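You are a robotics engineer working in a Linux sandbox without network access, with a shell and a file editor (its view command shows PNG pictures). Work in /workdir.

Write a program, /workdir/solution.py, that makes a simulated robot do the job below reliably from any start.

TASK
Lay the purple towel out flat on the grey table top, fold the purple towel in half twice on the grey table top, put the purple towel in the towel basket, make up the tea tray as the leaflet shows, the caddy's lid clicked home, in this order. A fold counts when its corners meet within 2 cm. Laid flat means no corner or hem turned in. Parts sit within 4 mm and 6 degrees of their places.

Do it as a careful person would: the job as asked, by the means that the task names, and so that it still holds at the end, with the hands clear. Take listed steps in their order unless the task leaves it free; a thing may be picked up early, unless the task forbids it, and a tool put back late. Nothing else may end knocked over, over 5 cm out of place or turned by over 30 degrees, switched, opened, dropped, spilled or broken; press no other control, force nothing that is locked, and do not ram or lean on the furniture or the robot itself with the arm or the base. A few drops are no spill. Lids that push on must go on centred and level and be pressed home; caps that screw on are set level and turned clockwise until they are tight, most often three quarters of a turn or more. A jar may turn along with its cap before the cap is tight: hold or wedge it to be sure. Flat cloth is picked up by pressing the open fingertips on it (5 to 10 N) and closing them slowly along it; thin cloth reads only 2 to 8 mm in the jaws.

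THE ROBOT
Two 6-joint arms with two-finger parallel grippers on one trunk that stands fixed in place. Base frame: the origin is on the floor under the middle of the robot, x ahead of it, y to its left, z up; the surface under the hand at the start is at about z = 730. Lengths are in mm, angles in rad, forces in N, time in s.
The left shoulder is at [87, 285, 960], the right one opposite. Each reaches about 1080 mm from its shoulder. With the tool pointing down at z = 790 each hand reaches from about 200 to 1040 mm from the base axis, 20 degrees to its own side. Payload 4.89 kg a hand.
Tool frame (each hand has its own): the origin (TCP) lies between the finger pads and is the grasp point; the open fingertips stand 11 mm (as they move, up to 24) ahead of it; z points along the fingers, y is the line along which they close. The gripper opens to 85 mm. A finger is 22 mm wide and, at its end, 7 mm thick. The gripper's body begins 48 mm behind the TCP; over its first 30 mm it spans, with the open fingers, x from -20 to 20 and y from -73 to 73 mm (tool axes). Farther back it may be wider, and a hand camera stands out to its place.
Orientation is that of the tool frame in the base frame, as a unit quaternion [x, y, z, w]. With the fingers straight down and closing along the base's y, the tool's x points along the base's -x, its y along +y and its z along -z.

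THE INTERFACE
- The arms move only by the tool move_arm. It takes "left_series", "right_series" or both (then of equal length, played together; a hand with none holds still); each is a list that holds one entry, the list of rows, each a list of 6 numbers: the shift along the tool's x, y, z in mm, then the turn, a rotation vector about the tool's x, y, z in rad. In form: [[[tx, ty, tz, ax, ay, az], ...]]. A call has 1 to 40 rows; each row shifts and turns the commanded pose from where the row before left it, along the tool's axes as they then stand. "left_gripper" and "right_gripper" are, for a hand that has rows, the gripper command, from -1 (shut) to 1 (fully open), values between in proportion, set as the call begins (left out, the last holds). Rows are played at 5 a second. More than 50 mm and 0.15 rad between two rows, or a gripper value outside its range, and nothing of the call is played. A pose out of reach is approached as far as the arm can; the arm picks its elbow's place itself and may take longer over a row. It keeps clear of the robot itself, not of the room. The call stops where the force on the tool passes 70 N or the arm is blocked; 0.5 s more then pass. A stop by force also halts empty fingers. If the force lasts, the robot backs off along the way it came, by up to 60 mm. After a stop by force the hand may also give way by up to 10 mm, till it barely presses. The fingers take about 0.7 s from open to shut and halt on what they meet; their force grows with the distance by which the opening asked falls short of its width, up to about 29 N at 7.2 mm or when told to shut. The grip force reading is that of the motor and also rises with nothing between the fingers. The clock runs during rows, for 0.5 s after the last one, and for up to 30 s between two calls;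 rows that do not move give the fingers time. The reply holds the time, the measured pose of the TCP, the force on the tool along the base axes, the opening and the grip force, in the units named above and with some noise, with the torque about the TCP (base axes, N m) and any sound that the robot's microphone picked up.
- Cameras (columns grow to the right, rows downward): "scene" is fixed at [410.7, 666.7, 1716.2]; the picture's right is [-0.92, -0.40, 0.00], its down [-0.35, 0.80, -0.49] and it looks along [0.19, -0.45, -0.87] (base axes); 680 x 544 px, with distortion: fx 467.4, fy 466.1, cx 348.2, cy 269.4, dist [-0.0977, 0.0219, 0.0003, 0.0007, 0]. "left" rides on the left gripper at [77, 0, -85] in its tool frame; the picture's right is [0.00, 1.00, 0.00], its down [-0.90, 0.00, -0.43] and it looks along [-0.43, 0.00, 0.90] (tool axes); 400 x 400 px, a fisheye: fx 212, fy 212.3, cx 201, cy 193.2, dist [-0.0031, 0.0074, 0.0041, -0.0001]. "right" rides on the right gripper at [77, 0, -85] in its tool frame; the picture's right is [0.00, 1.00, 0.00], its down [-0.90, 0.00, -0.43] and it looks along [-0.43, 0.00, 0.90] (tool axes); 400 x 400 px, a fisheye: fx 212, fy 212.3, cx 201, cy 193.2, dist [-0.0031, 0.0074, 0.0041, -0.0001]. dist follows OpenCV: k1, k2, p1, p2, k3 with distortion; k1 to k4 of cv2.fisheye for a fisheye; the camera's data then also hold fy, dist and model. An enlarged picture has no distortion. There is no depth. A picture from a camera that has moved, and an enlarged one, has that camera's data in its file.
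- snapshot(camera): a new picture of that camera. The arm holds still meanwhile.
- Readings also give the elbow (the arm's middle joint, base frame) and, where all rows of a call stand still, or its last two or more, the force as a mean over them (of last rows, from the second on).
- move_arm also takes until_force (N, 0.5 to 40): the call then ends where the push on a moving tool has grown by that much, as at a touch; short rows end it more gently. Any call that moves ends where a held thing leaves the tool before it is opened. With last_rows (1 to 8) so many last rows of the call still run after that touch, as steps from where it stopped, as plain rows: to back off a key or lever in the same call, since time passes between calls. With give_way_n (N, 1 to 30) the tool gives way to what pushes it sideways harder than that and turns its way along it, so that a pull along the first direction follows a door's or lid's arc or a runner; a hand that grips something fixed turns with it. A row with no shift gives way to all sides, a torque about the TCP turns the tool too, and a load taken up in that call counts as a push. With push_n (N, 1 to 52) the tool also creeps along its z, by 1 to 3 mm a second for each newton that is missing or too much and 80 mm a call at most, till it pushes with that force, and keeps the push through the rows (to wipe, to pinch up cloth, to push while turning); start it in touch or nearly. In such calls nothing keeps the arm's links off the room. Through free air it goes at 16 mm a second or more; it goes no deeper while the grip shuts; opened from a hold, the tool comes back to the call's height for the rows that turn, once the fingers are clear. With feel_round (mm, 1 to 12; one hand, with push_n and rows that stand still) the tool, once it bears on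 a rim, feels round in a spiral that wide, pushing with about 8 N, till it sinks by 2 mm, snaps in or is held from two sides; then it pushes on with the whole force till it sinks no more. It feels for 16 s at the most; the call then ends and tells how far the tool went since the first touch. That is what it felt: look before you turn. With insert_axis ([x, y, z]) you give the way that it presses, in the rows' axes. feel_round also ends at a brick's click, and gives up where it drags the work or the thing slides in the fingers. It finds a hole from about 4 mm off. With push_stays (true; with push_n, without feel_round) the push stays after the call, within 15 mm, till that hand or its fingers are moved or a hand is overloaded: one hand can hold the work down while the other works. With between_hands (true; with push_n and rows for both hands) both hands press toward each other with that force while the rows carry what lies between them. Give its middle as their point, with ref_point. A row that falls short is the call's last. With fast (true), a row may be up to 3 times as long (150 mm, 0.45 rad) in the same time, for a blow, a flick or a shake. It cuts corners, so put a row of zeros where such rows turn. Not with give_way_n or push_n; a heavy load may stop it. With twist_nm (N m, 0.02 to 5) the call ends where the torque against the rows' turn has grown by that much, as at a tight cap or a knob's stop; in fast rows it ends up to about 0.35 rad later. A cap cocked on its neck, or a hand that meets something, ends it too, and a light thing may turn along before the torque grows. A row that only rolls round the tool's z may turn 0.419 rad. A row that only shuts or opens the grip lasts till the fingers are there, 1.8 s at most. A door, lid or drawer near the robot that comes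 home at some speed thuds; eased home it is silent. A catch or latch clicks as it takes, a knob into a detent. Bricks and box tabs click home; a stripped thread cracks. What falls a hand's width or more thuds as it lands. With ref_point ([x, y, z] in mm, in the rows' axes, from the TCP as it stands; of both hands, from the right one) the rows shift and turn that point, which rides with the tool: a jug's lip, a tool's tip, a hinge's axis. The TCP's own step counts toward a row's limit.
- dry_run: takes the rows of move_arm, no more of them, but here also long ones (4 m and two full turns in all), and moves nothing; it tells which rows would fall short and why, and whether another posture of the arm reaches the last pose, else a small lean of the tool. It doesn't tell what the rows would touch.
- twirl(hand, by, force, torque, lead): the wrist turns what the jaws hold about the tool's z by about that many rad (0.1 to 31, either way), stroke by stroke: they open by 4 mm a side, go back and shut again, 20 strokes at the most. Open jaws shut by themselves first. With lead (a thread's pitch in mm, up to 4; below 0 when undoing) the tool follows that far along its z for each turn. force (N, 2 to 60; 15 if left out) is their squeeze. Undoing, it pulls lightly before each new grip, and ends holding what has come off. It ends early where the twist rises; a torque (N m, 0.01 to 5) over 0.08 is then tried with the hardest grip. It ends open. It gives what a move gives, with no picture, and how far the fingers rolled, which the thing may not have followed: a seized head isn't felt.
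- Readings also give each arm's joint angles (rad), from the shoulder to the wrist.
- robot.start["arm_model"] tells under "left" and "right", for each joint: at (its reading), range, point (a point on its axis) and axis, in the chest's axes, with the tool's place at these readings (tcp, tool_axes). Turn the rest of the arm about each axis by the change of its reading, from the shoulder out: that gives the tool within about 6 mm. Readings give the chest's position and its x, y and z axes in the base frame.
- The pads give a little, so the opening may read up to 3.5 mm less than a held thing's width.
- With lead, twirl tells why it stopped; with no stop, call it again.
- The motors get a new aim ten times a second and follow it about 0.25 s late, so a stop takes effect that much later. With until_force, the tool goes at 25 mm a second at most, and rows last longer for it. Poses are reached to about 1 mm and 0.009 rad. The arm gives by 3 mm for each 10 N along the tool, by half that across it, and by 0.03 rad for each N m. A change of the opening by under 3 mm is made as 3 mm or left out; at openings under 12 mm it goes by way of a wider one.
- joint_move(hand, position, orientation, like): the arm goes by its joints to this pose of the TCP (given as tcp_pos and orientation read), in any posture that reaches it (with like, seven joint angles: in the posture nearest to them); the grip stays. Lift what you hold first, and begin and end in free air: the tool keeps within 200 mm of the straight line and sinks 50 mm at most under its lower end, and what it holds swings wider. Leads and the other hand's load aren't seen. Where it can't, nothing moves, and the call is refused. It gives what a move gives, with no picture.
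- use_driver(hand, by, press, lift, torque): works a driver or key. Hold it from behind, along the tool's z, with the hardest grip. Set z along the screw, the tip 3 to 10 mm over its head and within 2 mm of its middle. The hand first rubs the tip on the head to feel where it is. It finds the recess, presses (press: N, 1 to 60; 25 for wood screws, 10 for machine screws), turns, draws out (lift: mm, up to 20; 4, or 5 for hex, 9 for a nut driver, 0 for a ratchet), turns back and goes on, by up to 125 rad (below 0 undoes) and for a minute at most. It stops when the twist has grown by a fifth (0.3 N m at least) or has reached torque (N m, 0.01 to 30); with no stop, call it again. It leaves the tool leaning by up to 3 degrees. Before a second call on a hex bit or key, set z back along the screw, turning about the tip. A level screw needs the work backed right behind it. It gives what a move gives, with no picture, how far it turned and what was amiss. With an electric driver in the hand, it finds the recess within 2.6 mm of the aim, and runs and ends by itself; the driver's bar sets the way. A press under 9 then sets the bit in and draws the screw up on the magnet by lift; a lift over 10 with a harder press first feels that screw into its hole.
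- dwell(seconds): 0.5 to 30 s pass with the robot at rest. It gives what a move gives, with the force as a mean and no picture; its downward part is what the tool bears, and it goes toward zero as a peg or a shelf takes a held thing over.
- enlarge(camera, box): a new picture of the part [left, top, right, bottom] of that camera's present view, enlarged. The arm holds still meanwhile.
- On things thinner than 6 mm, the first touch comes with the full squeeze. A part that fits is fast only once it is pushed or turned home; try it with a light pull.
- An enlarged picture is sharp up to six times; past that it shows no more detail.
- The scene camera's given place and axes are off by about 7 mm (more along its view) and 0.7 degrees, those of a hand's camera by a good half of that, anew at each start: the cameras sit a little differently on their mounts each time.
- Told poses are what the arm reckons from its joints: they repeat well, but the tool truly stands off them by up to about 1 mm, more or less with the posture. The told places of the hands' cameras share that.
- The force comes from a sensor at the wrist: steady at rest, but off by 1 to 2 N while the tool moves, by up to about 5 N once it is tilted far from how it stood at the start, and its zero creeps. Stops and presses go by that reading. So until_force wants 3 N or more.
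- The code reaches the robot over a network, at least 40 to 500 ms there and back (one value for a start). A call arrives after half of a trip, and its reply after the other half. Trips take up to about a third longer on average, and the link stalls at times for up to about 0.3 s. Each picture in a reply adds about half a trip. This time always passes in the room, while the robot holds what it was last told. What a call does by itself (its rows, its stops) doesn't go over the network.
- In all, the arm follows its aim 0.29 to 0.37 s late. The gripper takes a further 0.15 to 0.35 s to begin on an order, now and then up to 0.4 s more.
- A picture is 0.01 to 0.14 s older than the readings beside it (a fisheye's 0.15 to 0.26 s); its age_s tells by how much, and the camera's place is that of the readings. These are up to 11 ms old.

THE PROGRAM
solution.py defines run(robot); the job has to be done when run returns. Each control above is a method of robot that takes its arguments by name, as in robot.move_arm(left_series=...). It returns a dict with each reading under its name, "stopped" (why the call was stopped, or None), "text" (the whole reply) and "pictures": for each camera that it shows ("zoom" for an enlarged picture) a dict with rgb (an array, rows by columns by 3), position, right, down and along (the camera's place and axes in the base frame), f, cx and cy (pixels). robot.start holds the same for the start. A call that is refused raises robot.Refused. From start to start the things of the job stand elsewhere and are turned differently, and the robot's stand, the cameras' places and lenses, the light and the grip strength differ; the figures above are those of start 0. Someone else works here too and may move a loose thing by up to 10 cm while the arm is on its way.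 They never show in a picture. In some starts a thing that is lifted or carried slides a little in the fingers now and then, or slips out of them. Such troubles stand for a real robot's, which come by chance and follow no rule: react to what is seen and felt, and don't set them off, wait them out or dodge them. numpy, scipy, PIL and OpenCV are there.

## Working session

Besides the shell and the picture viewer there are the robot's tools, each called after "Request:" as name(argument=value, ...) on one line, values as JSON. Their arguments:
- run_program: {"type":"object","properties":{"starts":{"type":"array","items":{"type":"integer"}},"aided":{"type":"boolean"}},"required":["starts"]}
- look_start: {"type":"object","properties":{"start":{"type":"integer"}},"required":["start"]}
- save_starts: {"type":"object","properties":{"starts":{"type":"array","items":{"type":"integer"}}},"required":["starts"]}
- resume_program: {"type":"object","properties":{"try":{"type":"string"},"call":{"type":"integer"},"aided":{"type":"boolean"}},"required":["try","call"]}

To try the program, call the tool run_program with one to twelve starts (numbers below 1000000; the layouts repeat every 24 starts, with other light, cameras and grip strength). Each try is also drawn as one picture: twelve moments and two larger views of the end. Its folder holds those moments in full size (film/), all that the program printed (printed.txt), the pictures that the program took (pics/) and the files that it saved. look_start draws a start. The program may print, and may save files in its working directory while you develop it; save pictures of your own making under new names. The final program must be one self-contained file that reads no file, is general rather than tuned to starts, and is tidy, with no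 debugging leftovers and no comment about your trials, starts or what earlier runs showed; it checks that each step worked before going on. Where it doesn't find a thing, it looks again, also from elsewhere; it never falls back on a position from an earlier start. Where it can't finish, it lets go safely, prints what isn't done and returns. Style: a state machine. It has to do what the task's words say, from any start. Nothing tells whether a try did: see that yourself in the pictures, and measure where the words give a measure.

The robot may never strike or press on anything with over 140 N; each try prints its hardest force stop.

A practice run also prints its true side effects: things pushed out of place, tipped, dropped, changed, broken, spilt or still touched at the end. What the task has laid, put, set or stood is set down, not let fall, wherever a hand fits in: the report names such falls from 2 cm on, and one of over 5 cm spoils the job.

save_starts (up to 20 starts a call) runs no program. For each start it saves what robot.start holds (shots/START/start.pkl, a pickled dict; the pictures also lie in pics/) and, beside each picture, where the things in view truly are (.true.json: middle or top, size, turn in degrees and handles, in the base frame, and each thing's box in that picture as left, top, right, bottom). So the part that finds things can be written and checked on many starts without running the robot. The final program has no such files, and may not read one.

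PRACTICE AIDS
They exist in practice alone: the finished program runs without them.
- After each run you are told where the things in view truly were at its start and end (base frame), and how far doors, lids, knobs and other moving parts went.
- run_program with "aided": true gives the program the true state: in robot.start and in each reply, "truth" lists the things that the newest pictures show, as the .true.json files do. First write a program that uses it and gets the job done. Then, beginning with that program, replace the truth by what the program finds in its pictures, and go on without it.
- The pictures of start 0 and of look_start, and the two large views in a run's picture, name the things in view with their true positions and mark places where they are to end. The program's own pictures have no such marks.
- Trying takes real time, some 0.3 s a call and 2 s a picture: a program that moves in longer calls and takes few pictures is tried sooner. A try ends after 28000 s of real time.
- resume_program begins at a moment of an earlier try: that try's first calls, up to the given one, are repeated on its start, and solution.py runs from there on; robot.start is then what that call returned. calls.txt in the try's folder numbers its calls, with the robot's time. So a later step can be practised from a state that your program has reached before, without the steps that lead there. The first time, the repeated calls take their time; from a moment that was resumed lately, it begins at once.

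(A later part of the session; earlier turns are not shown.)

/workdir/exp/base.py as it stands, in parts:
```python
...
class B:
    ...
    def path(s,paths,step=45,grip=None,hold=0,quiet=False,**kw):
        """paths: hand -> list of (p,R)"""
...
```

Request:
run_program(starts=[25,26,27,28,29,30,31,32,33,34,35,36], aided=true)

```text
start 25: the program ran to its end; ended at 160 s after 72 calls; force stops 0; side effects: none; picture: runs/027_start25/film.png
truly, at the start (base frame, mm): purple towel middle [680.0, -80.0, 749.0], its own corners [[588.0, -34.0, 733.0], [633.0, -139.0, 733.0], [658.0, -202.0, 738.0], [801.0, 30.0, 738.0]], 34% lying open; grey table top top [858.0, -80.0, 730.0], turned -90.0 degrees; chaki basket top [764.0, -460.0, 734.0], turned -91.0 degrees; lacquer tea tray middle [635.0, 355.0, 740.0], turned -172.0 degrees; clay teapot middle [926.0, 285.0, 762.0], turned 130.0 degrees; tea strainer middle [738.0, 75.0, 749.0], turned -173.0 degrees; clay teapot lid middle [863.0, 0.0, 744.0], turned 35.0 degrees; copper caddy middle [607.0, -211.0, 762.0], turned 167.0 degrees; inner caddy lid middle [725.0, -278.0, 739.0], turned -132.0 degrees; celadon cup middle [649.0, 92.0, 758.0], turned -55.0 degrees; celadon cup middle [551.0, -82.0, 758.0], turned 67.0 degrees; wrapped sweet middle [816.0, -175.0, 738.0], turned -12.0 degrees; outer caddy lid middle [561.0, -444.0, 745.0], turned -115.0 degrees; towel basket middle [764.0, -460.0, 744.0], turned -91.0 degrees
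truly, at the end (base frame, mm): purple towel middle [680.0, -80.0, 749.0], its own corners [[588.0, -34.0, 733.0], [633.0, -139.0, 733.0], [658.0, -202.0, 738.0], [801.0, 30.0, 738.0]], 34% lying open; grey table top top [858.0, -80.0, 730.0], turned -90.0 degrees; chaki basket top [764.0, -460.0, 734.0], turned -91.0 degrees; lacquer tea tray middle [635.0, 355.0, 740.0], turned -172.0 degrees; clay teapot middle [926.0, 285.0, 762.0], turned 130.0 degrees; tea strainer middle [738.0, 75.0, 749.0], turned -173.0 degrees; clay teapot lid middle [863.0, 0.0, 744.0], turned 35.0 degrees; copper caddy middle [607.0, -211.0, 762.0], turned 167.0 degrees; inner caddy lid middle [725.0, -278.0, 739.0], turned -132.0 degrees; celadon cup middle [649.0, 92.0, 758.0], turned -55.0 degrees; celadon cup middle [551.0, -82.0, 758.0], turned 67.0 degrees; wrapped sweet middle [816.0, -175.0, 738.0], turned -12.0 degrees; outer caddy lid middle [561.0, -444.0, 745.0], turned -115.0 degrees; towel basket middle [764.0, -460.0, 744.0], turned -91.0 degrees; leaflet middle [1067.0, -100.0, 863.0], turned -92.0 degrees

start 26: the program ran to its end; ended at 168 s after 73 calls; force stops 0; side effects: none; picture: runs/027_start26/film.png
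truly, at the start (base frame, mm): purple towel middle [653.0, -30.0, 751.0], its own corners [[558.0, 7.0, 736.0], [610.0, -97.0, 733.0], [636.0, -155.0, 738.0], [763.0, 86.0, 739.0]], 31% lying open; grey table top top [808.0, -80.0, 730.0], turned -90.0 degrees; chaki basket top [713.0, -440.0, 734.0], turned -77.0 degrees; lacquer tea tray middle [568.0, 216.0, 740.0], turned -77.0 degrees; clay teapot middle [835.0, 325.0, 762.0], turned 38.0 degrees; tea strainer middle [742.0, 176.0, 749.0], turned -90.0 degrees; clay teapot lid middle [878.0, 175.0, 744.0], turned -175.0 degrees; copper caddy middle [514.0, -300.0, 762.0], turned 29.0 degrees; inner caddy lid middle [501.0, -606.0, 739.0], turned 164.0 degrees; celadon cup middle [830.0, -12.0, 758.0], turned -121.0 degrees; celadon cup middle [548.0, -204.0, 758.0], turned 43.0 degrees; wrapped sweet middle [886.0, -197.0, 738.0], turned 127.0 degrees; outer caddy lid middle [471.0, -508.0, 745.0], turned -155.0 degrees; towel basket middle [713.0, -440.0, 744.0], turned -77.0 degrees
truly, at the end (base frame, mm): purple towel middle [653.0, -30.0, 751.0], its own corners [[558.0, 7.0, 736.0], [610.0, -97.0, 733.0], [636.0, -155.0, 738.0], [763.0, 86.0, 739.0]], 31% lying open; grey table top top [808.0, -80.0, 730.0], turned -90.0 degrees; chaki basket top [713.0, -440.0, 734.0], turned -77.0 degrees; lacquer tea tray middle [568.0, 216.0, 740.0], turned -77.0 degrees; clay teapot middle [835.0, 325.0, 762.0], turned 38.0 degrees; tea strainer middle [742.0, 176.0, 749.0], turned -90.0 degrees; clay teapot lid middle [878.0, 175.0, 744.0], turned -175.0 degrees; copper caddy middle [514.0, -300.0, 762.0], turned 29.0 degrees; inner caddy lid middle [501.0, -606.0, 739.0], turned 164.0 degrees; celadon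 cup middle [830.0, -12.0, 758.0], turned -121.0 degrees; celadon cup middle [548.0, -204.0, 758.0], turned 43.0 degrees; wrapped sweet middle [886.0, -197.0, 738.0], turned 127.0 degrees; outer caddy lid middle [471.0, -508.0, 745.0], turned -155.0 degrees; towel basket middle [713.0, -440.0, 744.0], turned -77.0 degrees

start 27: the program ran to its end; ended at 180 s after 73 calls; force stops 0; side effects: none; picture: runs/027_start27/film.png
truly, at the start (base frame, mm): purple towel middle [730.0, 70.0, 749.0], its own corners [[638.0, 116.0, 733.0], [683.0, 11.0, 733.0], [708.0, -52.0, 738.0], [851.0, 180.0, 738.0]], 34% lying open; grey table top top [908.0, 70.0, 730.0], turned -90.0 degrees; chaki basket top [800.0, -264.0, 734.0], turned -101.0 degrees; lacquer tea tray middle [662.0, 348.0, 740.0], turned -86.0 degrees; clay teapot middle [867.0, 432.0, 762.0], turned 80.0 degrees; tea strainer middle [815.0, 268.0, 749.0], turned -4.0 degrees; clay teapot lid middle [914.0, 292.0, 744.0], turned 158.0 degrees; copper caddy middle [580.0, 45.0, 762.0], turned -122.0 degrees; inner caddy lid middle [687.0, -526.0, 739.0], turned -52.0 degrees; celadon cup middle [928.0, 49.0, 758.0], turned 124.0 degrees; celadon cup middle [905.0, 168.0, 758.0], turned -113.0 degrees; wrapped sweet middle [936.0, -92.0, 738.0], turned -151.0 degrees; outer caddy lid middle [595.0, -249.0, 745.0], turned 26.0 degrees; towel basket middle [800.0, -264.0, 744.0], turned -101.0 degrees
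truly, at the end (base frame, mm): purple towel middle [730.0, 70.0, 749.0], its own corners [[638.0, 116.0, 733.0], [683.0, 11.0, 733.0], [708.0, -52.0, 738.0], [851.0, 180.0, 738.0]], 34% lying open; grey table top top [908.0, 70.0, 730.0], turned -90.0 degrees; chaki basket top [800.0, -264.0, 734.0], turned -101.0 degrees; lacquer tea tray middle [662.0, 348.0, 740.0], turned -86.0 degrees; clay teapot middle [867.0, 432.0, 762.0], turned 80.0 degrees; tea strainer middle [815.0, 268.0, 749.0], turned -4.0 degrees; clay teapot lid middle [914.0, 292.0, 744.0], turned 158.0 degrees; copper caddy middle [580.0, 45.0, 762.0], turned -122.0 degrees; inner caddy lid middle [687.0, -526.0, 739.0], turned -52.0 degrees; celadon cup middle [928.0, 49.0, 758.0], turned 124.0 degrees; celadon cup middle [905.0, 168.0, 758.0], turned -113.0 degrees; wrapped sweet middle [936.0, -92.0, 738.0], turned -151.0 degrees; outer caddy lid middle [595.0, -249.0, 745.0], turned 26.0 degrees; towel basket middle [800.0, -264.0, 744.0], turned -101.0 degrees

start 28: the program ran to its end; ended at 154 s after 73 calls; force stops 0; side effects: none; picture: runs/027_start28/film.png
truly, at the start (base frame, mm): purple towel middle [727.0, 30.0, 750.0], its own corners [[628.0, 75.0, 738.0], [678.0, -32.0, 733.0], [704.0, -94.0, 738.0], [837.0, 146.0, 739.0]], 31% lying open; grey table top top [908.0, 20.0, 730.0], turned -90.0 degrees; chaki basket top [882.0, -326.0, 734.0], turned -91.0 degrees; lacquer tea tray middle [665.0, 364.0, 740.0], turned -99.0 degrees; clay teapot middle [925.0, 502.0, 762.0], turned 129.0 degrees; tea strainer middle [861.0, 266.0, 749.0], turned -153.0 degrees; clay teapot lid middle [979.0, 253.0, 744.0], turned -86.0 degrees; copper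 caddy middle [621.0, -169.0, 762.0], turned -172.0 degrees; inner caddy lid middle [704.0, -169.0, 739.0], turned 53.0 degrees; celadon cup middle [958.0, 116.0, 758.0], turned 9.0 degrees; celadon cup middle [748.0, 158.0, 758.0], turned 132.0 degrees; wrapped sweet middle [931.0, -117.0, 738.0], turned -109.0 degrees; outer caddy lid middle [656.0, -343.0, 745.0], turned 53.0 degrees; towel basket middle [882.0, -326.0, 744.0], turned -91.0 degrees
truly, at the end (base frame, mm): purple towel middle [727.0, 30.0, 750.0], its own corners [[628.0, 75.0, 738.0], [678.0, -32.0, 733.0], [704.0, -94.0, 738.0], [837.0, 146.0, 739.0]], 31% lying open; grey table top top [908.0, 20.0, 730.0], turned -90.0 degrees; chaki basket top [882.0, -326.0, 734.0], turned -91.0 degrees; lacquer tea tray middle [665.0, 364.0, 740.0], turned -99.0 degrees; clay teapot middle [925.0, 502.0, 762.0], turned 129.0 degrees; tea strainer middle [861.0, 266.0, 749.0], turned -153.0 degrees; clay teapot lid middle [979.0, 253.0, 744.0], turned -86.0 degrees; copper caddy middle [621.0, -169.0, 762.0], turned -172.0 degrees; inner caddy lid middle [704.0, -169.0, 739.0], turned 53.0 degrees; celadon cup middle [958.0, 116.0, 758.0], turned 9.0 degrees; celadon cup middle [748.0, 158.0, 758.0], turned 132.0 degrees; wrapped sweet middle [931.0, -117.0, 738.0], turned -109.0 degrees; outer caddy lid middle [656.0, -343.0, 745.0], turned 53.0 degrees; towel basket middle [882.0, -326.0, 744.0], turned -91.0 degrees

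start 29: the program ran to its end; ended at 125 s after 60 calls; force stops 0; side effects: none; picture: runs/027_start29/film.png
truly, at the start (base frame, mm): purple towel middle [680.0, 120.0, 749.0], its own corners [[588.0, 166.0, 733.0], [633.0, 61.0, 733.0], [658.0, -2.0, 738.0], [801.0, 230.0, 738.0]], 34% lying open; grey table top top [858.0, 120.0, 730.0], turned -90.0 degrees; chaki basket top [638.0, -170.0, 734.0], turned -66.0 degrees; lacquer tea tray middle [612.0, 374.0, 740.0], turned -92.0 degrees; clay teapot middle [859.0, 638.0, 762.0], turned 64.0 degrees; tea strainer middle [826.0, 364.0, 749.0], turned -171.0 degrees; clay teapot lid middle [963.0, 334.0, 744.0], turned -67.0 degrees; copper caddy middle [529.0, 126.0, 762.0], turned 177.0 degrees; inner caddy lid middle [655.0, -427.0, 739.0], turned -49.0 degrees; celadon cup middle [859.0, 188.0, 758.0], turned -134.0 degrees; celadon cup middle [827.0, -37.0, 758.0], turned -90.0 degrees; wrapped sweet middle [934.0, -19.0, 738.0], turned -120.0 degrees; outer caddy lid middle [529.0, -366.0, 745.0], turned 4.0 degrees; towel basket middle [638.0, -170.0, 744.0], turned -66.0 degrees
truly, at the end (base frame, mm): purple towel middle [680.0, 120.0, 749.0], its own corners [[588.0, 166.0, 733.0], [633.0, 61.0, 733.0], [658.0, -2.0, 738.0], [801.0, 230.0, 738.0]], 34% lying open; grey table top top [858.0, 120.0, 730.0], turned -90.0 degrees; chaki basket top [638.0, -170.0, 734.0], turned -66.0 degrees; lacquer tea tray middle [612.0, 374.0, 740.0], turned -92.0 degrees; clay teapot middle [859.0, 638.0, 762.0], turned 64.0 degrees; tea strainer middle [826.0, 364.0, 749.0], turned -171.0 degrees; clay teapot lid middle [963.0, 334.0, 744.0], turned -67.0 degrees; copper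 caddy middle [529.0, 126.0, 762.0], turned 177.0 degrees; inner caddy lid middle [655.0, -427.0, 739.0], turned -49.0 degrees; celadon cup middle [859.0, 188.0, 758.0], turned -134.0 degrees; celadon cup middle [827.0, -37.0, 758.0], turned -90.0 degrees; wrapped sweet middle [934.0, -19.0, 738.0], turned -120.0 degrees; outer caddy lid middle [529.0, -366.0, 745.0], turned 4.0 degrees; towel basket middle [638.0, -170.0, 744.0], turned -66.0 degrees

start 30: the program ran to its end; ended at 155 s after 74 calls; force stops 0; side effects: none; picture: runs/027_start30/film.png
truly, at the start (base frame, mm): purple towel middle [655.0, -44.0, 750.0], its own corners [[565.0, 11.0, 733.0], [596.0, -102.0, 733.0], [620.0, -160.0, 737.0], [784.0, 50.0, 738.0]], 31% lying open; grey table top top [808.0, -30.0, 730.0], turned -90.0 degrees; chaki basket top [762.0, -380.0, 734.0], turned -113.0 degrees; lacquer tea tray middle [594.0, 337.0, 740.0], turned -87.0 degrees; clay teapot middle [942.0, 362.0, 762.0], turned -48.0 degrees; tea strainer middle [646.0, 116.0, 749.0], turned -102.0 degrees; clay teapot lid middle [741.0, 134.0, 744.0], turned -170.0 degrees; copper caddy middle [549.0, -233.0, 762.0], turned 161.0 degrees; inner caddy lid middle [512.0, -121.0, 739.0], turned 167.0 degrees; celadon cup middle [820.0, -59.0, 758.0], turned -90.0 degrees; celadon cup middle [875.0, 133.0, 758.0], turned -70.0 degrees; wrapped sweet middle [773.0, -175.0, 738.0], turned -26.0 degrees; outer caddy lid middle [610.0, -576.0, 745.0], turned -4.0 degrees; towel basket middle [762.0, -380.0, 744.0], turned -113.0 degrees
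truly, at the end (base frame, mm): purple towel middle [655.0, -44.0, 750.0], its own corners [[565.0, 11.0, 733.0], [596.0, -102.0, 733.0], [620.0, -160.0, 737.0], [784.0, 50.0, 738.0]], 31% lying open; grey table top top [808.0, -30.0, 730.0], turned -90.0 degrees; chaki basket top [762.0, -380.0, 734.0], turned -113.0 degrees; lacquer tea tray middle [594.0, 337.0, 740.0], turned -87.0 degrees; clay teapot middle [942.0, 362.0, 762.0], turned -48.0 degrees; tea strainer middle [646.0, 116.0, 749.0], turned -102.0 degrees; clay teapot lid middle [741.0, 134.0, 744.0], turned -170.0 degrees; copper caddy middle [549.0, -233.0, 762.0], turned 161.0 degrees; inner caddy lid middle [512.0, -121.0, 739.0], turned 167.0 degrees; celadon cup middle [820.0, -59.0, 758.0], turned -90.0 degrees; celadon cup middle [875.0, 133.0, 758.0], turned -70.0 degrees; wrapped sweet middle [773.0, -175.0, 738.0], turned -26.0 degrees; outer caddy lid middle [610.0, -576.0, 745.0], turned -4.0 degrees; towel basket middle [762.0, -380.0, 744.0], turned -113.0 degrees

start 31: the program ran to its end; ended at 140 s after 60 calls; force stops 0; side effects: none; picture: runs/027_start31/film.png
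truly, at the start (base frame, mm): purple towel middle [725.0, -16.0, 751.0], its own corners [[630.0, 29.0, 735.0], [676.0, -78.0, 733.0], [692.0, -132.0, 733.0], [847.0, 85.0, 738.0]], 35% lying open; grey table top top [908.0, -80.0, 730.0], turned -90.0 degrees; chaki basket top [898.0, -437.0, 734.0], turned -94.0 degrees; lacquer tea tray middle [657.0, 296.0, 740.0], turned -93.0 degrees; clay teapot middle [991.0, 361.0, 762.0], turned -144.0 degrees; tea strainer middle [844.0, 234.0, 749.0], turned -160.0 degrees; clay teapot lid middle [922.0, -6.0, 744.0], turned 21.0 degrees; copper caddy middle [690.0, -417.0, 762.0], turned -128.0 degrees; inner caddy lid middle [719.0, -273.0, 739.0], turned 11.0 degrees; celadon cup middle [960.0, -103.0, 758.0], turned 55.0 degrees; celadon cup middle [804.0, 102.0, 758.0], turned 168.0 degrees; wrapped sweet middle [846.0, -214.0, 738.0], turned 0.0 degrees; outer caddy lid middle [683.0, -626.0, 745.0], turned -118.0 degrees; towel basket middle [898.0, -437.0, 744.0], turned -94.0 degrees
truly, at the end (base frame, mm): purple towel middle [725.0, -16.0, 751.0], its own corners [[630.0, 29.0, 735.0], [676.0, -78.0, 733.0], [692.0, -132.0, 733.0], [847.0, 85.0, 738.0]], 35% lying open; grey table top top [908.0, -80.0, 730.0], turned -90.0 degrees; chaki basket top [898.0, -437.0, 734.0], turned -94.0 degrees; lacquer tea tray middle [657.0, 296.0, 740.0], turned -93.0 degrees; clay teapot middle [991.0, 361.0, 762.0], turned -144.0 degrees; tea strainer middle [844.0, 234.0, 749.0], turned -160.0 degrees; clay teapot lid middle [922.0, -6.0, 744.0], turned 21.0 degrees; copper caddy middle [690.0, -417.0, 762.0], turned -128.0 degrees; inner caddy lid middle [719.0, -273.0, 739.0], turned 11.0 degrees; celadon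 cup middle [960.0, -103.0, 758.0], turned 55.0 degrees; celadon cup middle [804.0, 102.0, 758.0], turned 168.0 degrees; wrapped sweet middle [846.0, -214.0, 738.0], turned 0.0 degrees; outer caddy lid middle [683.0, -626.0, 745.0], turned -118.0 degrees; towel basket middle [898.0, -437.0, 744.0], turned -94.0 degrees

start 32: the program ran to its end; ended at 166 s after 73 calls; force stops 0; side effects: none; picture: runs/027_start32/film.png
truly, at the start (base frame, mm): purple towel middle [730.0, 20.0, 749.0], its own corners [[638.0, 66.0, 733.0], [683.0, -39.0, 733.0], [708.0, -102.0, 738.0], [851.0, 130.0, 738.0]], 34% lying open; grey table top top [908.0, 20.0, 730.0], turned -90.0 degrees; chaki basket top [809.0, -381.0, 734.0], turned 79.0 degrees; lacquer tea tray middle [712.0, 387.0, 740.0], turned -96.0 degrees; clay teapot middle [914.0, 480.0, 762.0], turned 64.0 degrees; tea strainer middle [637.0, 202.0, 749.0], turned -16.0 degrees; clay teapot lid middle [950.0, 179.0, 744.0], turned 106.0 degrees; copper caddy middle [647.0, -151.0, 762.0], turned 98.0 degrees; inner caddy lid middle [584.0, -251.0, 739.0], turned 47.0 degrees; celadon cup middle [846.0, -150.0, 758.0], turned -77.0 degrees; celadon cup middle [850.0, 197.0, 758.0], turned 43.0 degrees; wrapped sweet middle [973.0, -100.0, 738.0], turned -76.0 degrees; outer caddy lid middle [635.0, -414.0, 745.0], turned 83.0 degrees; towel basket middle [809.0, -381.0, 744.0], turned 79.0 degrees
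truly, at the end (base frame, mm): purple towel middle [730.0, 20.0, 749.0], its own corners [[638.0, 66.0, 733.0], [683.0, -39.0, 733.0], [708.0, -102.0, 738.0], [851.0, 130.0, 738.0]], 34% lying open; grey table top top [908.0, 20.0, 730.0], turned -90.0 degrees; chaki basket top [809.0, -381.0, 734.0], turned 79.0 degrees; lacquer tea tray middle [712.0, 387.0, 740.0], turned -96.0 degrees; clay teapot middle [914.0, 480.0, 762.0], turned 64.0 degrees; tea strainer middle [637.0, 202.0, 749.0], turned -16.0 degrees; clay teapot lid middle [950.0, 179.0, 744.0], turned 106.0 degrees; copper caddy middle [647.0, -151.0, 762.0], turned 98.0 degrees; inner caddy lid middle [584.0, -251.0, 739.0], turned 47.0 degrees; celadon cup middle [846.0, -150.0, 758.0], turned -77.0 degrees; celadon cup middle [850.0, 197.0, 758.0], turned 43.0 degrees; wrapped sweet middle [973.0, -100.0, 738.0], turned -76.0 degrees; outer caddy lid middle [635.0, -414.0, 745.0], turned 83.0 degrees; towel basket middle [809.0, -381.0, 744.0], turned 79.0 degrees

start 33: the program ran to its end; ended at 158 s after 73 calls; force stops 0; side effects: none; picture: runs/027_start33/film.png
truly, at the start (base frame, mm): purple towel middle [680.0, 120.0, 749.0], its own corners [[588.0, 166.0, 733.0], [633.0, 61.0, 733.0], [658.0, -2.0, 738.0], [801.0, 230.0, 738.0]], 34% lying open; grey table top top [858.0, 120.0, 730.0], turned -90.0 degrees; chaki basket top [816.0, -243.0, 734.0], turned 87.0 degrees; lacquer tea tray middle [625.0, 459.0, 740.0], turned -83.0 degrees; clay teapot middle [970.0, 496.0, 762.0], turned -78.0 degrees; tea strainer middle [640.0, 246.0, 749.0], turned 113.0 degrees; clay teapot lid middle [843.0, 357.0, 744.0], turned 6.0 degrees; copper caddy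 middle [534.0, 37.0, 762.0], turned -64.0 degrees; inner caddy lid middle [621.0, -279.0, 739.0], turned 130.0 degrees; celadon cup middle [854.0, 181.0, 758.0], turned 143.0 degrees; celadon cup middle [903.0, 51.0, 758.0], turned 21.0 degrees; wrapped sweet middle [912.0, -47.0, 738.0], turned -76.0 degrees; outer caddy lid middle [538.0, -297.0, 745.0], turned -175.0 degrees; towel basket middle [816.0, -243.0, 744.0], turned 87.0 degrees
truly, at the end (base frame, mm): purple towel middle [680.0, 120.0, 749.0], its own corners [[588.0, 166.0, 733.0], [633.0, 61.0, 733.0], [658.0, -2.0, 738.0], [801.0, 230.0, 738.0]], 34% lying open; chaki basket top [816.0, -243.0, 734.0], turned 87.0 degrees; lacquer tea tray middle [625.0, 459.0, 740.0], turned -83.0 degrees; clay teapot middle [970.0, 496.0, 762.0], turned -78.0 degrees; tea strainer middle [640.0, 246.0, 749.0], turned 113.0 degrees; clay teapot lid middle [843.0, 357.0, 744.0], turned 6.0 degrees; copper caddy middle [534.0, 37.0, 762.0], turned -64.0 degrees; inner caddy lid middle [621.0, -279.0, 739.0], turned 130.0 degrees; celadon cup middle [854.0, 181.0, 758.0], turned 143.0 degrees; wrapped sweet middle [912.0, -47.0, 738.0], turned -76.0 degrees; outer caddy lid middle [538.0, -297.0, 745.0], turned -175.0 degrees; towel basket middle [816.0, -243.0, 744.0], turned 87.0 degrees

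start 34: the program ran to its end; ended at 160 s after 73 calls; force stops 0; side effects: none; picture: runs/027_start34/film.png
truly, at the start (base frame, mm): purple towel middle [700.0, 85.0, 750.0], its own corners [[597.0, 112.0, 735.0], [659.0, 17.0, 733.0], [686.0, -35.0, 733.0], [796.0, 216.0, 739.0]], 34% lying open; grey table top top [908.0, 20.0, 730.0], turned -90.0 degrees; chaki basket top [827.0, -322.0, 734.0], turned -135.0 degrees; lacquer tea tray middle [652.0, 333.0, 740.0], turned -91.0 degrees; clay teapot middle [860.0, 522.0, 762.0], turned -168.0 degrees; tea strainer middle [808.0, 301.0, 749.0], turned 18.0 degrees; clay teapot lid middle [920.0, 47.0, 744.0], turned -90.0 degrees; copper caddy middle [594.0, -56.0, 762.0], turned 38.0 degrees; inner caddy lid middle [624.0, -241.0, 739.0], turned 102.0 degrees; celadon cup middle [904.0, 247.0, 758.0], turned 77.0 degrees; celadon cup middle [897.0, -60.0, 758.0], turned -66.0 degrees; wrapped sweet middle [990.0, -39.0, 738.0], turned 91.0 degrees; outer caddy lid middle [629.0, -426.0, 745.0], turned -175.0 degrees; towel basket middle [827.0, -322.0, 744.0], turned -135.0 degrees
truly, at the end (base frame, mm): purple towel middle [700.0, 85.0, 750.0], its own corners [[597.0, 112.0, 735.0], [659.0, 17.0, 733.0], [686.0, -35.0, 733.0], [796.0, 216.0, 739.0]], 34% lying open; grey table top top [908.0, 20.0, 730.0], turned -90.0 degrees; chaki basket top [827.0, -322.0, 734.0], turned -135.0 degrees; lacquer tea tray middle [652.0, 333.0, 740.0], turned -91.0 degrees; clay teapot middle [860.0, 522.0, 762.0], turned -168.0 degrees; tea strainer middle [808.0, 301.0, 749.0], turned 18.0 degrees; clay teapot lid middle [920.0, 47.0, 744.0], turned -90.0 degrees; copper caddy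 middle [594.0, -56.0, 762.0], turned 38.0 degrees; inner caddy lid middle [624.0, -241.0, 739.0], turned 102.0 degrees; celadon cup middle [904.0, 247.0, 758.0], turned 77.0 degrees; celadon cup middle [897.0, -60.0, 758.0], turned -66.0 degrees; wrapped sweet middle [990.0, -39.0, 738.0], turned 91.0 degrees; outer caddy lid middle [629.0, -426.0, 745.0], turned -175.0 degrees; towel basket middle [827.0, -322.0, 744.0], turned -135.0 degrees

start 35: the program ran to its end; ended at 160 s after 73 calls; force stops 0; side effects: none; picture: runs/027_start35/film.png
truly, at the start (base frame, mm): purple towel middle [677.0, 103.0, 750.0], its own corners [[583.0, 157.0, 736.0], [628.0, 45.0, 733.0], [638.0, -5.0, 734.0], [813.0, 189.0, 740.0]], 30% lying open; grey table top top [858.0, 70.0, 730.0], turned -90.0 degrees; chaki basket top [852.0, -290.0, 734.0], turned 67.0 degrees; lacquer tea tray middle [592.0, 385.0, 740.0], turned -86.0 degrees; clay teapot middle [872.0, 538.0, 762.0], turned -57.0 degrees; tea strainer middle [766.0, 276.0, 749.0], turned 154.0 degrees; clay teapot lid middle [1007.0, 343.0, 744.0], turned -160.0 degrees; copper caddy middle [626.0, -244.0, 762.0], turned -100.0 degrees; inner caddy lid middle [547.0, -65.0, 739.0], turned 173.0 degrees; celadon cup middle [880.0, 266.0, 758.0], turned 133.0 degrees; celadon cup middle [956.0, -73.0, 758.0], turned -175.0 degrees; wrapped sweet middle [712.0, -97.0, 738.0], turned 135.0 degrees; outer caddy lid middle [644.0, -391.0, 745.0], turned 56.0 degrees; towel basket middle [852.0, -290.0, 744.0], turned 67.0 degrees
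truly, at the end (base frame, mm): purple towel middle [677.0, 103.0, 750.0], its own corners [[583.0, 157.0, 736.0], [628.0, 45.0, 733.0], [638.0, -5.0, 734.0], [813.0, 189.0, 740.0]], 30% lying open; grey table top top [858.0, 70.0, 730.0], turned -90.0 degrees; chaki basket top [852.0, -290.0, 734.0], turned 67.0 degrees; lacquer tea tray middle [592.0, 385.0, 740.0], turned -86.0 degrees; clay teapot middle [872.0, 538.0, 762.0], turned -57.0 degrees; tea strainer middle [766.0, 276.0, 749.0], turned 154.0 degrees; clay teapot lid middle [1007.0, 343.0, 744.0], turned -160.0 degrees; copper caddy middle [626.0, -244.0, 762.0], turned -100.0 degrees; inner caddy lid middle [547.0, -65.0, 739.0], turned 173.0 degrees; celadon cup middle [880.0, 266.0, 758.0], turned 133.0 degrees; celadon cup middle [956.0, -73.0, 758.0], turned -175.0 degrees; wrapped sweet middle [712.0, -97.0, 738.0], turned 135.0 degrees; outer caddy lid middle [644.0, -391.0, 745.0], turned 56.0 degrees; towel basket middle [852.0, -290.0, 744.0], turned 67.0 degrees

start 36: the program ran to its end; ended at 167 s after 73 calls; force stops 0; side effects: none; picture: runs/027_start36/film.png
truly, at the start (base frame, mm): purple towel middle [625.0, 20.0, 750.0], its own corners [[524.0, 44.0, 734.0], [593.0, -53.0, 733.0], [632.0, -109.0, 737.0], [709.0, 156.0, 739.0]], 34% lying open; grey table top top [858.0, -30.0, 730.0], turned -90.0 degrees; chaki basket top [779.0, -388.0, 734.0], turned -93.0 degrees; lacquer tea tray middle [600.0, 270.0, 740.0], turned -94.0 degrees; clay teapot middle [902.0, 382.0, 762.0], turned -170.0 degrees; tea strainer middle [782.0, 182.0, 749.0], turned 176.0 degrees; clay teapot lid middle [903.0, 159.0, 744.0], turned -88.0 degrees; copper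 caddy middle [553.0, -242.0, 762.0], turned -40.0 degrees; inner caddy lid middle [604.0, -373.0, 739.0], turned -38.0 degrees; celadon cup middle [856.0, 14.0, 758.0], turned 114.0 degrees; celadon cup middle [901.0, -127.0, 758.0], turned 179.0 degrees; wrapped sweet middle [758.0, -218.0, 738.0], turned -4.0 degrees; outer caddy lid middle [585.0, -529.0, 745.0], turned 78.0 degrees; towel basket middle [779.0, -388.0, 744.0], turned -93.0 degrees
truly, at the end (base frame, mm): purple towel middle [625.0, 20.0, 750.0], its own corners [[524.0, 44.0, 734.0], [593.0, -53.0, 733.0], [632.0, -109.0, 737.0], [709.0, 156.0, 739.0]], 34% lying open; grey table top top [858.0, -30.0, 730.0], turned -90.0 degrees; chaki basket top [779.0, -388.0, 734.0], turned -93.0 degrees; lacquer tea tray middle [600.0, 270.0, 740.0], turned -94.0 degrees; clay teapot middle [902.0, 382.0, 762.0], turned -170.0 degrees; tea strainer middle [782.0, 182.0, 749.0], turned 176.0 degrees; clay teapot lid middle [903.0, 159.0, 744.0], turned -88.0 degrees; copper caddy middle [553.0, -242.0, 762.0], turned -40.0 degrees; inner caddy lid middle [604.0, -373.0, 739.0], turned -38.0 degrees; celadon cup middle [856.0, 14.0, 758.0], turned 114.0 degrees; celadon cup middle [901.0, -127.0, 758.0], turned 179.0 degrees; wrapped sweet middle [758.0, -218.0, 738.0], turned -4.0 degrees; outer caddy lid middle [585.0, -529.0, 745.0], turned 78.0 degrees; towel basket middle [779.0, -388.0, 744.0], turned -93.0 degrees
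```

```bash
cd /workdir; for f in e4 e5 e6 e7 e8 e9 e10; do echo "--- $f"; cat exp/$f.py; done | cut -c1-220 | head -150; ls runs/011_start12 runs/015_start12
```

```text
--- e4
def run(robot):
    b=B(robot)
    def both(pts,**kw): return b.path({'left':[([x,-30+124,z],tool(0)) for x,z in pts],'right':[([x,-30-124,z],tool(0)) for x,z in pts]},**kw)
    both([(450,1100),(450,950)],step=40,hold=2)
    p,k=towel(b)
    both([(550,860),(650,800),(790,775)],step=25)
    p,k=towel(b)
    both([(790,760)],step=25)
    p,k=towel(b)
    both([(790,760)],grip=30,hold=3)
    both([(790,850)],step=25)
    top(b)
--- e5
def run(robot):
    b=B(robot)
    p,k=towel(b); k=k[:,:2]
    # 0 near left,1 near right,2 far right,3 far left
    ex=unit(k[3]+k[2]-k[0]-k[1]); ey=np.array([-ex[1],ex[0]]); a=np.degrees(np.arctan2(ex[1],ex[0]))
    ins,side=14,18
    S={'left':k[3]-ins*ex-side*ey,'right':k[2]-ins*ex+side*ey}
    E={'left':k[0]+ins*ex-side*ey,'right':k[1]+ins*ex+side*ey}
    R={'left':tool(a-90),'right':tool(a+90)}
    pinch2(b,{h:(S[h],R[h]) for h in S})
    p,_=towel(b)
    for h in S: p=b.snap(h); b.zoom_at(h,p,b.pose[h][0]-[0,0,20],50)
    def arc(h,ts):
        out=[]
        for t in ts:
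            q=S[h]+(E[h]-S[h])*(1-np.cos(t))/2
            out.append(([q[0],q[1],760+8*t/np.pi+105*np.sin(t)],R[h]))
        return out
    b.path({h:arc(h,np.linspace(0,np.pi,15)[1:]) for h in S})
    p,_=towel(b)
    for h in S: p=b.snap(h); b.zoom_at(h,p,b.pose[h][0]-[0,0,20],50)
    b.path({h:[(None,None)] for h in S},grip=30,hold=2)
    b.path({h:[(b.pose[h][0]+[0,0,70],None)] for h in S})
    k=top(b)
    print('gaps',k[3]-k[0],k[2]-k[1])
--- e6
def run(robot):
    b=B(robot)
    p,k=towel(b); k=k[:,:2]
    ex=unit(k[3]+k[2]-k[0]-k[1]); ey=np.array([-ex[1],ex[0]]); a=np.degrees(np.arctan2(ex[1],ex[0]))
    ins,side=14,18
    S={'left':k[3]-ins*ex-side*ey,'right':k[2]-ins*ex+side*ey}
    R={'left':tool(a-90),'right':tool(a+90)}
    pinch2(b,{h:(S[h],R[h]) for h in S})
    p,k=towel(b); k=k[:,:2]
    E={'left':k[0]+36*ex-side*ey,'right':k[1]+36*ex+side*ey}
    def arc(h,ts):
        out=[]
        for t in ts:
            q=S[h]+(E[h]-S[h])*(1-np.cos(t))/2
            out.append(([q[0],q[1],760+8*t/np.pi+95*np.sin(t)],R[h]))
        return out
    b.path({h:arc(h,np.linspace(0,np.pi,12)[1:]) for h in S})
    b.path({h:[(None,None)] for h in S},grip=30,hold=2)
    b.path({h:[(b.pose[h][0]+[0,0,70],None)] for h in S})
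    k=top(b,name='top1.png')
    print('gaps',k[3]-k[0],k[2]-k[1])
    k=k[:,:2]
    b.go('left',[600,400,1000],DOWN)
    # second fold: right end onto left end
    S=(k[2]+k[1])/2+80*ex+14*ey; R=tool(a)
    pinch2(b,{'right':(S,R)},z=742)
    p=b.snap('right'); b.zoom_at('right',p,b.pose['right'][0]-[0,0,20],70)
    p,k=towel(b); k=k[:,:2]
    E=(k[0]+k[3])/2+80*ex-36*ey
    ts=np.linspace(0,np.pi,12)[1:]
    P=[([*(S+(E-S)*(1-np.cos(t))/2),765+15*t/np.pi+95*np.sin(t)],R) for t in ts]
    b.path({'right':P[:5]})
    p,_=towel(b); b.zoom_at('scene',p,b.pose['right'][0],150); b.snap('right')
    b.path({'right':P[5:]})
    p,_=towel(b); b.zoom_at('scene',p,b.pose['right'][0],150); b.snap('right')
    b.go('right',grip=30,hold=2)
    b.go('right',b.pose['right'][0]+[0,0,70])
    k=top(b,name='top2.png')
--- e7
def run(robot):
    b=B(robot)
    p,k=towel(b); k=k[:,:2]
    ey=unit(k[0]-k[1]); ex=np.array([ey[1],-ey[0]]); a=np.degrees(np.arctan2(ex[1],ex[0]))
    b.go('left',[600,400,1000],DOWN)
    edge_pinch(b,'right',(k[2]+k[1])/2+60*ex,-ey,w=44,ins=14)
    p=b.snap('right'); b.zoom_at('right',p,b.pose['right'][0]-[0,0,20],70)
    p,k=towel(b); k=k[:,:2]
    b.go('right',b.pose['right'][0]+[0,20,70],tool(a))
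    p,k=towel(b); k=k[:,:2]
    p=b.snap('right'); b.zoom_at('right',p,b.pose['right'][0]-[0,0,20],70)
--- e8
def run(robot):
    b=B(robot)
    p,k=towel(b); k=k[:,:2]
    ey=unit([22,314]); ex=np.array([ey[1],-ey[0]]); a=np.degrees(np.arctan2(ex[1],ex[0]))
    S=b.pose['right'][0][:2]; R=tool(a)
    E=(k[0]+k[3])/2+60*ex-36*ey
    P=[([*(S+(E-S)*t),z],R) for t,z in ((.2,855),(.4,868),(.6,860),(.8,830),(.93,800),(1,782))]
    b.path({'right':P[:3]})
    p,_=towel(b); b.snap('right')
    b.path({'right':P[3:]})
    p,_=towel(b); b.snap('right')
    b.go('right',grip=30,hold=2)
    b.go('right',b.pose['right'][0]+[0,0,70])
    k=top(b,'right',name='top2.png')
    b.cam_to('right',[k[0,0]-130,k[0,1]-20,850],tool(0,25)); p=b.snap('right'); b.zoom_at('right',p,k[0]+[0,-70,0],110)
--- e9
def run(robot):
    b=B(robot)
    ey=unit([22,314]); ex=np.array([ey[1],-ey[0]]); a=np.degrees(np.arctan2(ex[1],ex[0]))
    b.go('right',[550,0,900],tool(60),quiet=True)
    P=np.array([520,142])-60*ey
    edge_pinch(b,'right',P,-ex,w=56,ins=20,thick=15,stages=(38,22,0),yaw=a+90)
    gaps(b,'pinched')
    S=b.pose['right'][0]
    b.path({'right':[(S+[10,0,50],tool(a+90)),(S+[45,0,130],None),(S+[70,0,230],None)]},step=25,hold=1)
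    gaps(b,'hang')
    y=-388+20
    b.go('right',[830,y,980],tool(87),step=40)
    b.go('right',[830,y,890],None,step=30)
    gaps(b,'touch')
    b.path({'right':[([790,y+2,850],None),([750,y+4,805],None),([728,y+5,775],None)]},step=20)
    gaps(b,'laid')
    b.go('right',grip=40,hold=2)
    b.go('right',b.pose['right'][0]+[0,0,90])
    k=top(b,'right',name='top2.png'); gaps(b,'end')
--- e10
def run(robot):
    b=B(robot)
    y=-80
    b.go('right',[690,y,960],tool(90),step=40)
    R=Rz(np.radians(-90))@tool(0,38)
    b.cam_to('left',[610,y+330,850],R)
    def side(l):
        p=b.snap('left'); b.zoom_at('left',p,[630,y+70,790],120); gaps(b,l)
    b.go('right',[690,y,890],None,step=30); side('touch')
    b.path({'right':[([650,y,850],None)]},step=20); side('a')
    b.path({'right':[([610,y,805],None)]},step=20); side('b')
    b.path({'right':[([590,y,785],None)]},step=20); side('c')
    b.go('right',grip=24,hold=2); side('d')
    b.go('right',[575,y,785],grip=50,hold=2); side('e')
    b.go('right',b.pose['right'][0]+[0,0,90]); side('f')
runs/011_start12:
calls.txt
film
film.png
pics
printed.txt
solution.py
top2.png

runs/015_start12:
calls.txt
film
film.png
pics
printed.txt
solution.py
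```

```bash
cd /workdir; cat runs/011_start12/printed.txt | cut -c1-330 | tail -8; cat runs/015_start12/printed.txt | cut -c1-250 | grep -v '^\[' | tail; for f in e11; do cat exp/$f.py; done | head -30
```

```text
[90.5 7.2s] right aim [573.5   9.1 860. ] at [573.7, 9.7, 860.0] F [0.5, -1.3, 0.5] w 6.0 gf 15.9 stop None []
 TOWEL {'centre': [588.0, 23.0, 762.0], 'top_z': 857.0, 'own_corners': [[525.0, 143.0, 733.0], [536.0, -18.0, 840.0], [519.0, -1.0, 857.0], [519.0, 139.0, 745.0]], 'lies_open': 0.29} sides [ 14. 194.  29. 179.]
[92.1 6.2s] right aim [579.3 100.9 782. ] at [579.4, 101.5, 781.3] F [0.6, -0.6, 1.2] w 6.0 gf 15.3 stop None []
 TOWEL {'centre': [591.0, 58.0, 745.0], 'top_z': 786.0, 'own_corners': [[525.0, 146.0, 733.0], [550.0, 86.0, 783.0], [528.0, 111.0, 786.0], [519.0, 142.0, 744.0]], 'lies_open': 0.25} sides [13. 82. 33. 53.]
[93.9 5.1s] right aim [579.3 100.9 782. ] at [579.4, 101.3, 781.4] F [0.9, -0.3, 1.0] w 30.0 gf 0.0 stop None []
[94.9 2.8s] right aim [579.3 100.9 852. ] at [579.0, 101.2, 851.9] F [0.8, -0.1, -0.1] w 30.0 gf 0.0 stop None []
TOWEL {'centre': [591.0, 62.0, 742.0], 'top_z': 764.0, 'own_corners': [[526.0, 146.0, 733.0], [520.0, 128.0, 757.0], [520.0, 143.0, 745.0], [519.0, 142.0, 739.0]], 'lies_open': 0.25} sides [10. 31. 19.  6.]
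[99.0 1.6s] right aim [501.7 126.  805.5] at [501.5, 125.5, 805.9] F [0.9, -0.3, 0.4] w 85.2 gf 0.0 stop None []
touch corners [[666, -20, 870], [707, -39, 911], [669, -26, 891], [664, -30, 883]] max gap 45.2
a corners [[627, -20, 831], [668, -39, 872], [629, -26, 852], [624, -30, 844]] max gap 45.2
b corners [[586, -20, 786], [628, -38, 827], [589, -26, 808], [584, -30, 800]] max gap 45.7
c corners [[563, -22, 764], [607, -39, 807], [567, -28, 790], [562, -32, 783]] max gap 47.2
d corners [[558, -23, 759], [598, -35, 808], [565, -26, 791], [558, -32, 784]] max gap 41.8
e corners [[555, -12, 733], [550, -36, 779], [544, -19, 764], [540, -19, 733]] max gap 24.5
f corners [[555, -11, 733], [542, -32, 753], [543, -17, 742], [540, -18, 733]] max gap 24.7
def run(robot):
    b=B(robot)
    b.go('right',[590,-30,900],tool(0),step=40,quiet=True)
    R=tool(0,38)
    b.go('left',[500,350,950],DOWN,quiet=True)
    edge_pinch(b,'right',[600,-16],np.array([0,1.]),w=56,ins=20,thick=15,stages=(38,22,0))
    b.cam_to('left',[330,60,860],tool(-25,38))
    def side(l):
        p=b.snap('left'); b.zoom_at('left',p,[540,-90,790],120); gaps(b,l)
    side('pinched')
    S=b.pose['right'][0].copy()
    arc=lambda d:(S+[0,-125*(1-np.cos(np.radians(d))),125*np.sin(np.radians(d))],tool(0))
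    b.path({'right':[arc(d) for d in (20,40,60,80)]+[(S+[0,-115,170],None)]},step=25,hold=1); side('hang')
    S+=[0,10,0]
    b.path({'right':[(S+[0,-135,140],None),arc(90),arc(70)]},step=25); side('a')
    b.path({'right':[arc(55),arc(40)]},step=25); side('b')
    b.path({'right':[arc(25),arc(10)]},step=25); side('c')
    b.go('right',grip=26,hold=1); side('d')
    b.go('right',b.pose['right'][0]+[0,15,0],grip=50,hold=1); side('e')
    b.go('right',b.pose['right'][0]+[0,0,90]); side('f')
```

View /workdir/runs/011_start12/top2.png

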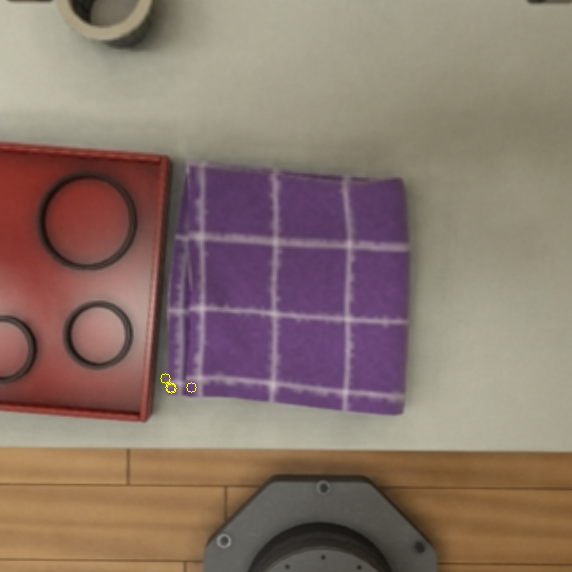

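```bash
cd /workdir; cat > tmp/ds.py <<'E'
import sys,glob,pickle,os; sys.path.insert(0,'/workdir')
import numpy as np, cv2
np.set_printoptions(precision=1,suppress=True,linewidth=200)
RUNS=sorted(glob.glob('/workdir/runs/026_*')+glob.glob('/workdir/runs/027_*'))
def load(f):
    d=pickle.load(open(f,'rb')); d['picture']['rgb']=cv2.imdecode(d['png'],1); return d
def sheet(ims,cols,name='/workdir/tmp/a.png',size=None):
    ims=[cv2.resize(i,(size,size),interpolation=cv2.INTER_AREA) if size else i for i in ims]
    h=max(i.shape[0] for i in ims); w=max(i.shape[1] for i in ims)
    out=np.zeros((h*((len(ims)+cols-1)//cols),w*cols,3),np.uint8)
    for k,i in enumerate(ims):
        if i.ndim==2: i=np.dstack([i]*3)
        out[k//cols*h:k//cols*h+i.shape[0],k%cols*w:k%cols*w+i.shape[1]]=i
    cv2.imwrite(name,out[...,::-1])
E
python3 - <<'E'
import sys; sys.path.insert(0,'/workdir/tmp')
from ds import *
by={}
for r in RUNS:
    for f in sorted(glob.glob(r+'/close*.pkl')):
        d=load(f); by.setdefault(d['name_'],[]).append(d['picture']['rgb'])
print({k:len(v) for k,v in by.items()})
print({k:v for k,v in d['picture'].items() if k!='rgb'})
ims=[]
for k in ['tea strainer','clay teapot lid','copper caddy','inner caddy lid','outer caddy lid','celadon cup','wrapped sweet','clay teapot']:
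    v=by[k]; ims+=v[::len(v)//10][:10]
sheet(ims,10,size=170)
E
```

```text
{'clay teapot': 13, 'lacquer tea tray': 13, 'outer caddy lid': 13, 'tea strainer': 13, 'clay teapot lid': 13, 'celadon cup': 26, 'wrapped sweet': 13, 'copper caddy': 13, 'towel basket': 13, 'inner caddy lid': 13}
{'position': array([ 778.4, -388.6, 1028.7]), 'right': array([ 0.,  1., -0.]), 'down': array([ 0.9, -0. ,  0.4]), 'along': array([ 0.4, -0. , -0.9]), 'f': 231.0, 'cx': 199.8, 'cy': 343.3, 'age_s': 0.223}
```

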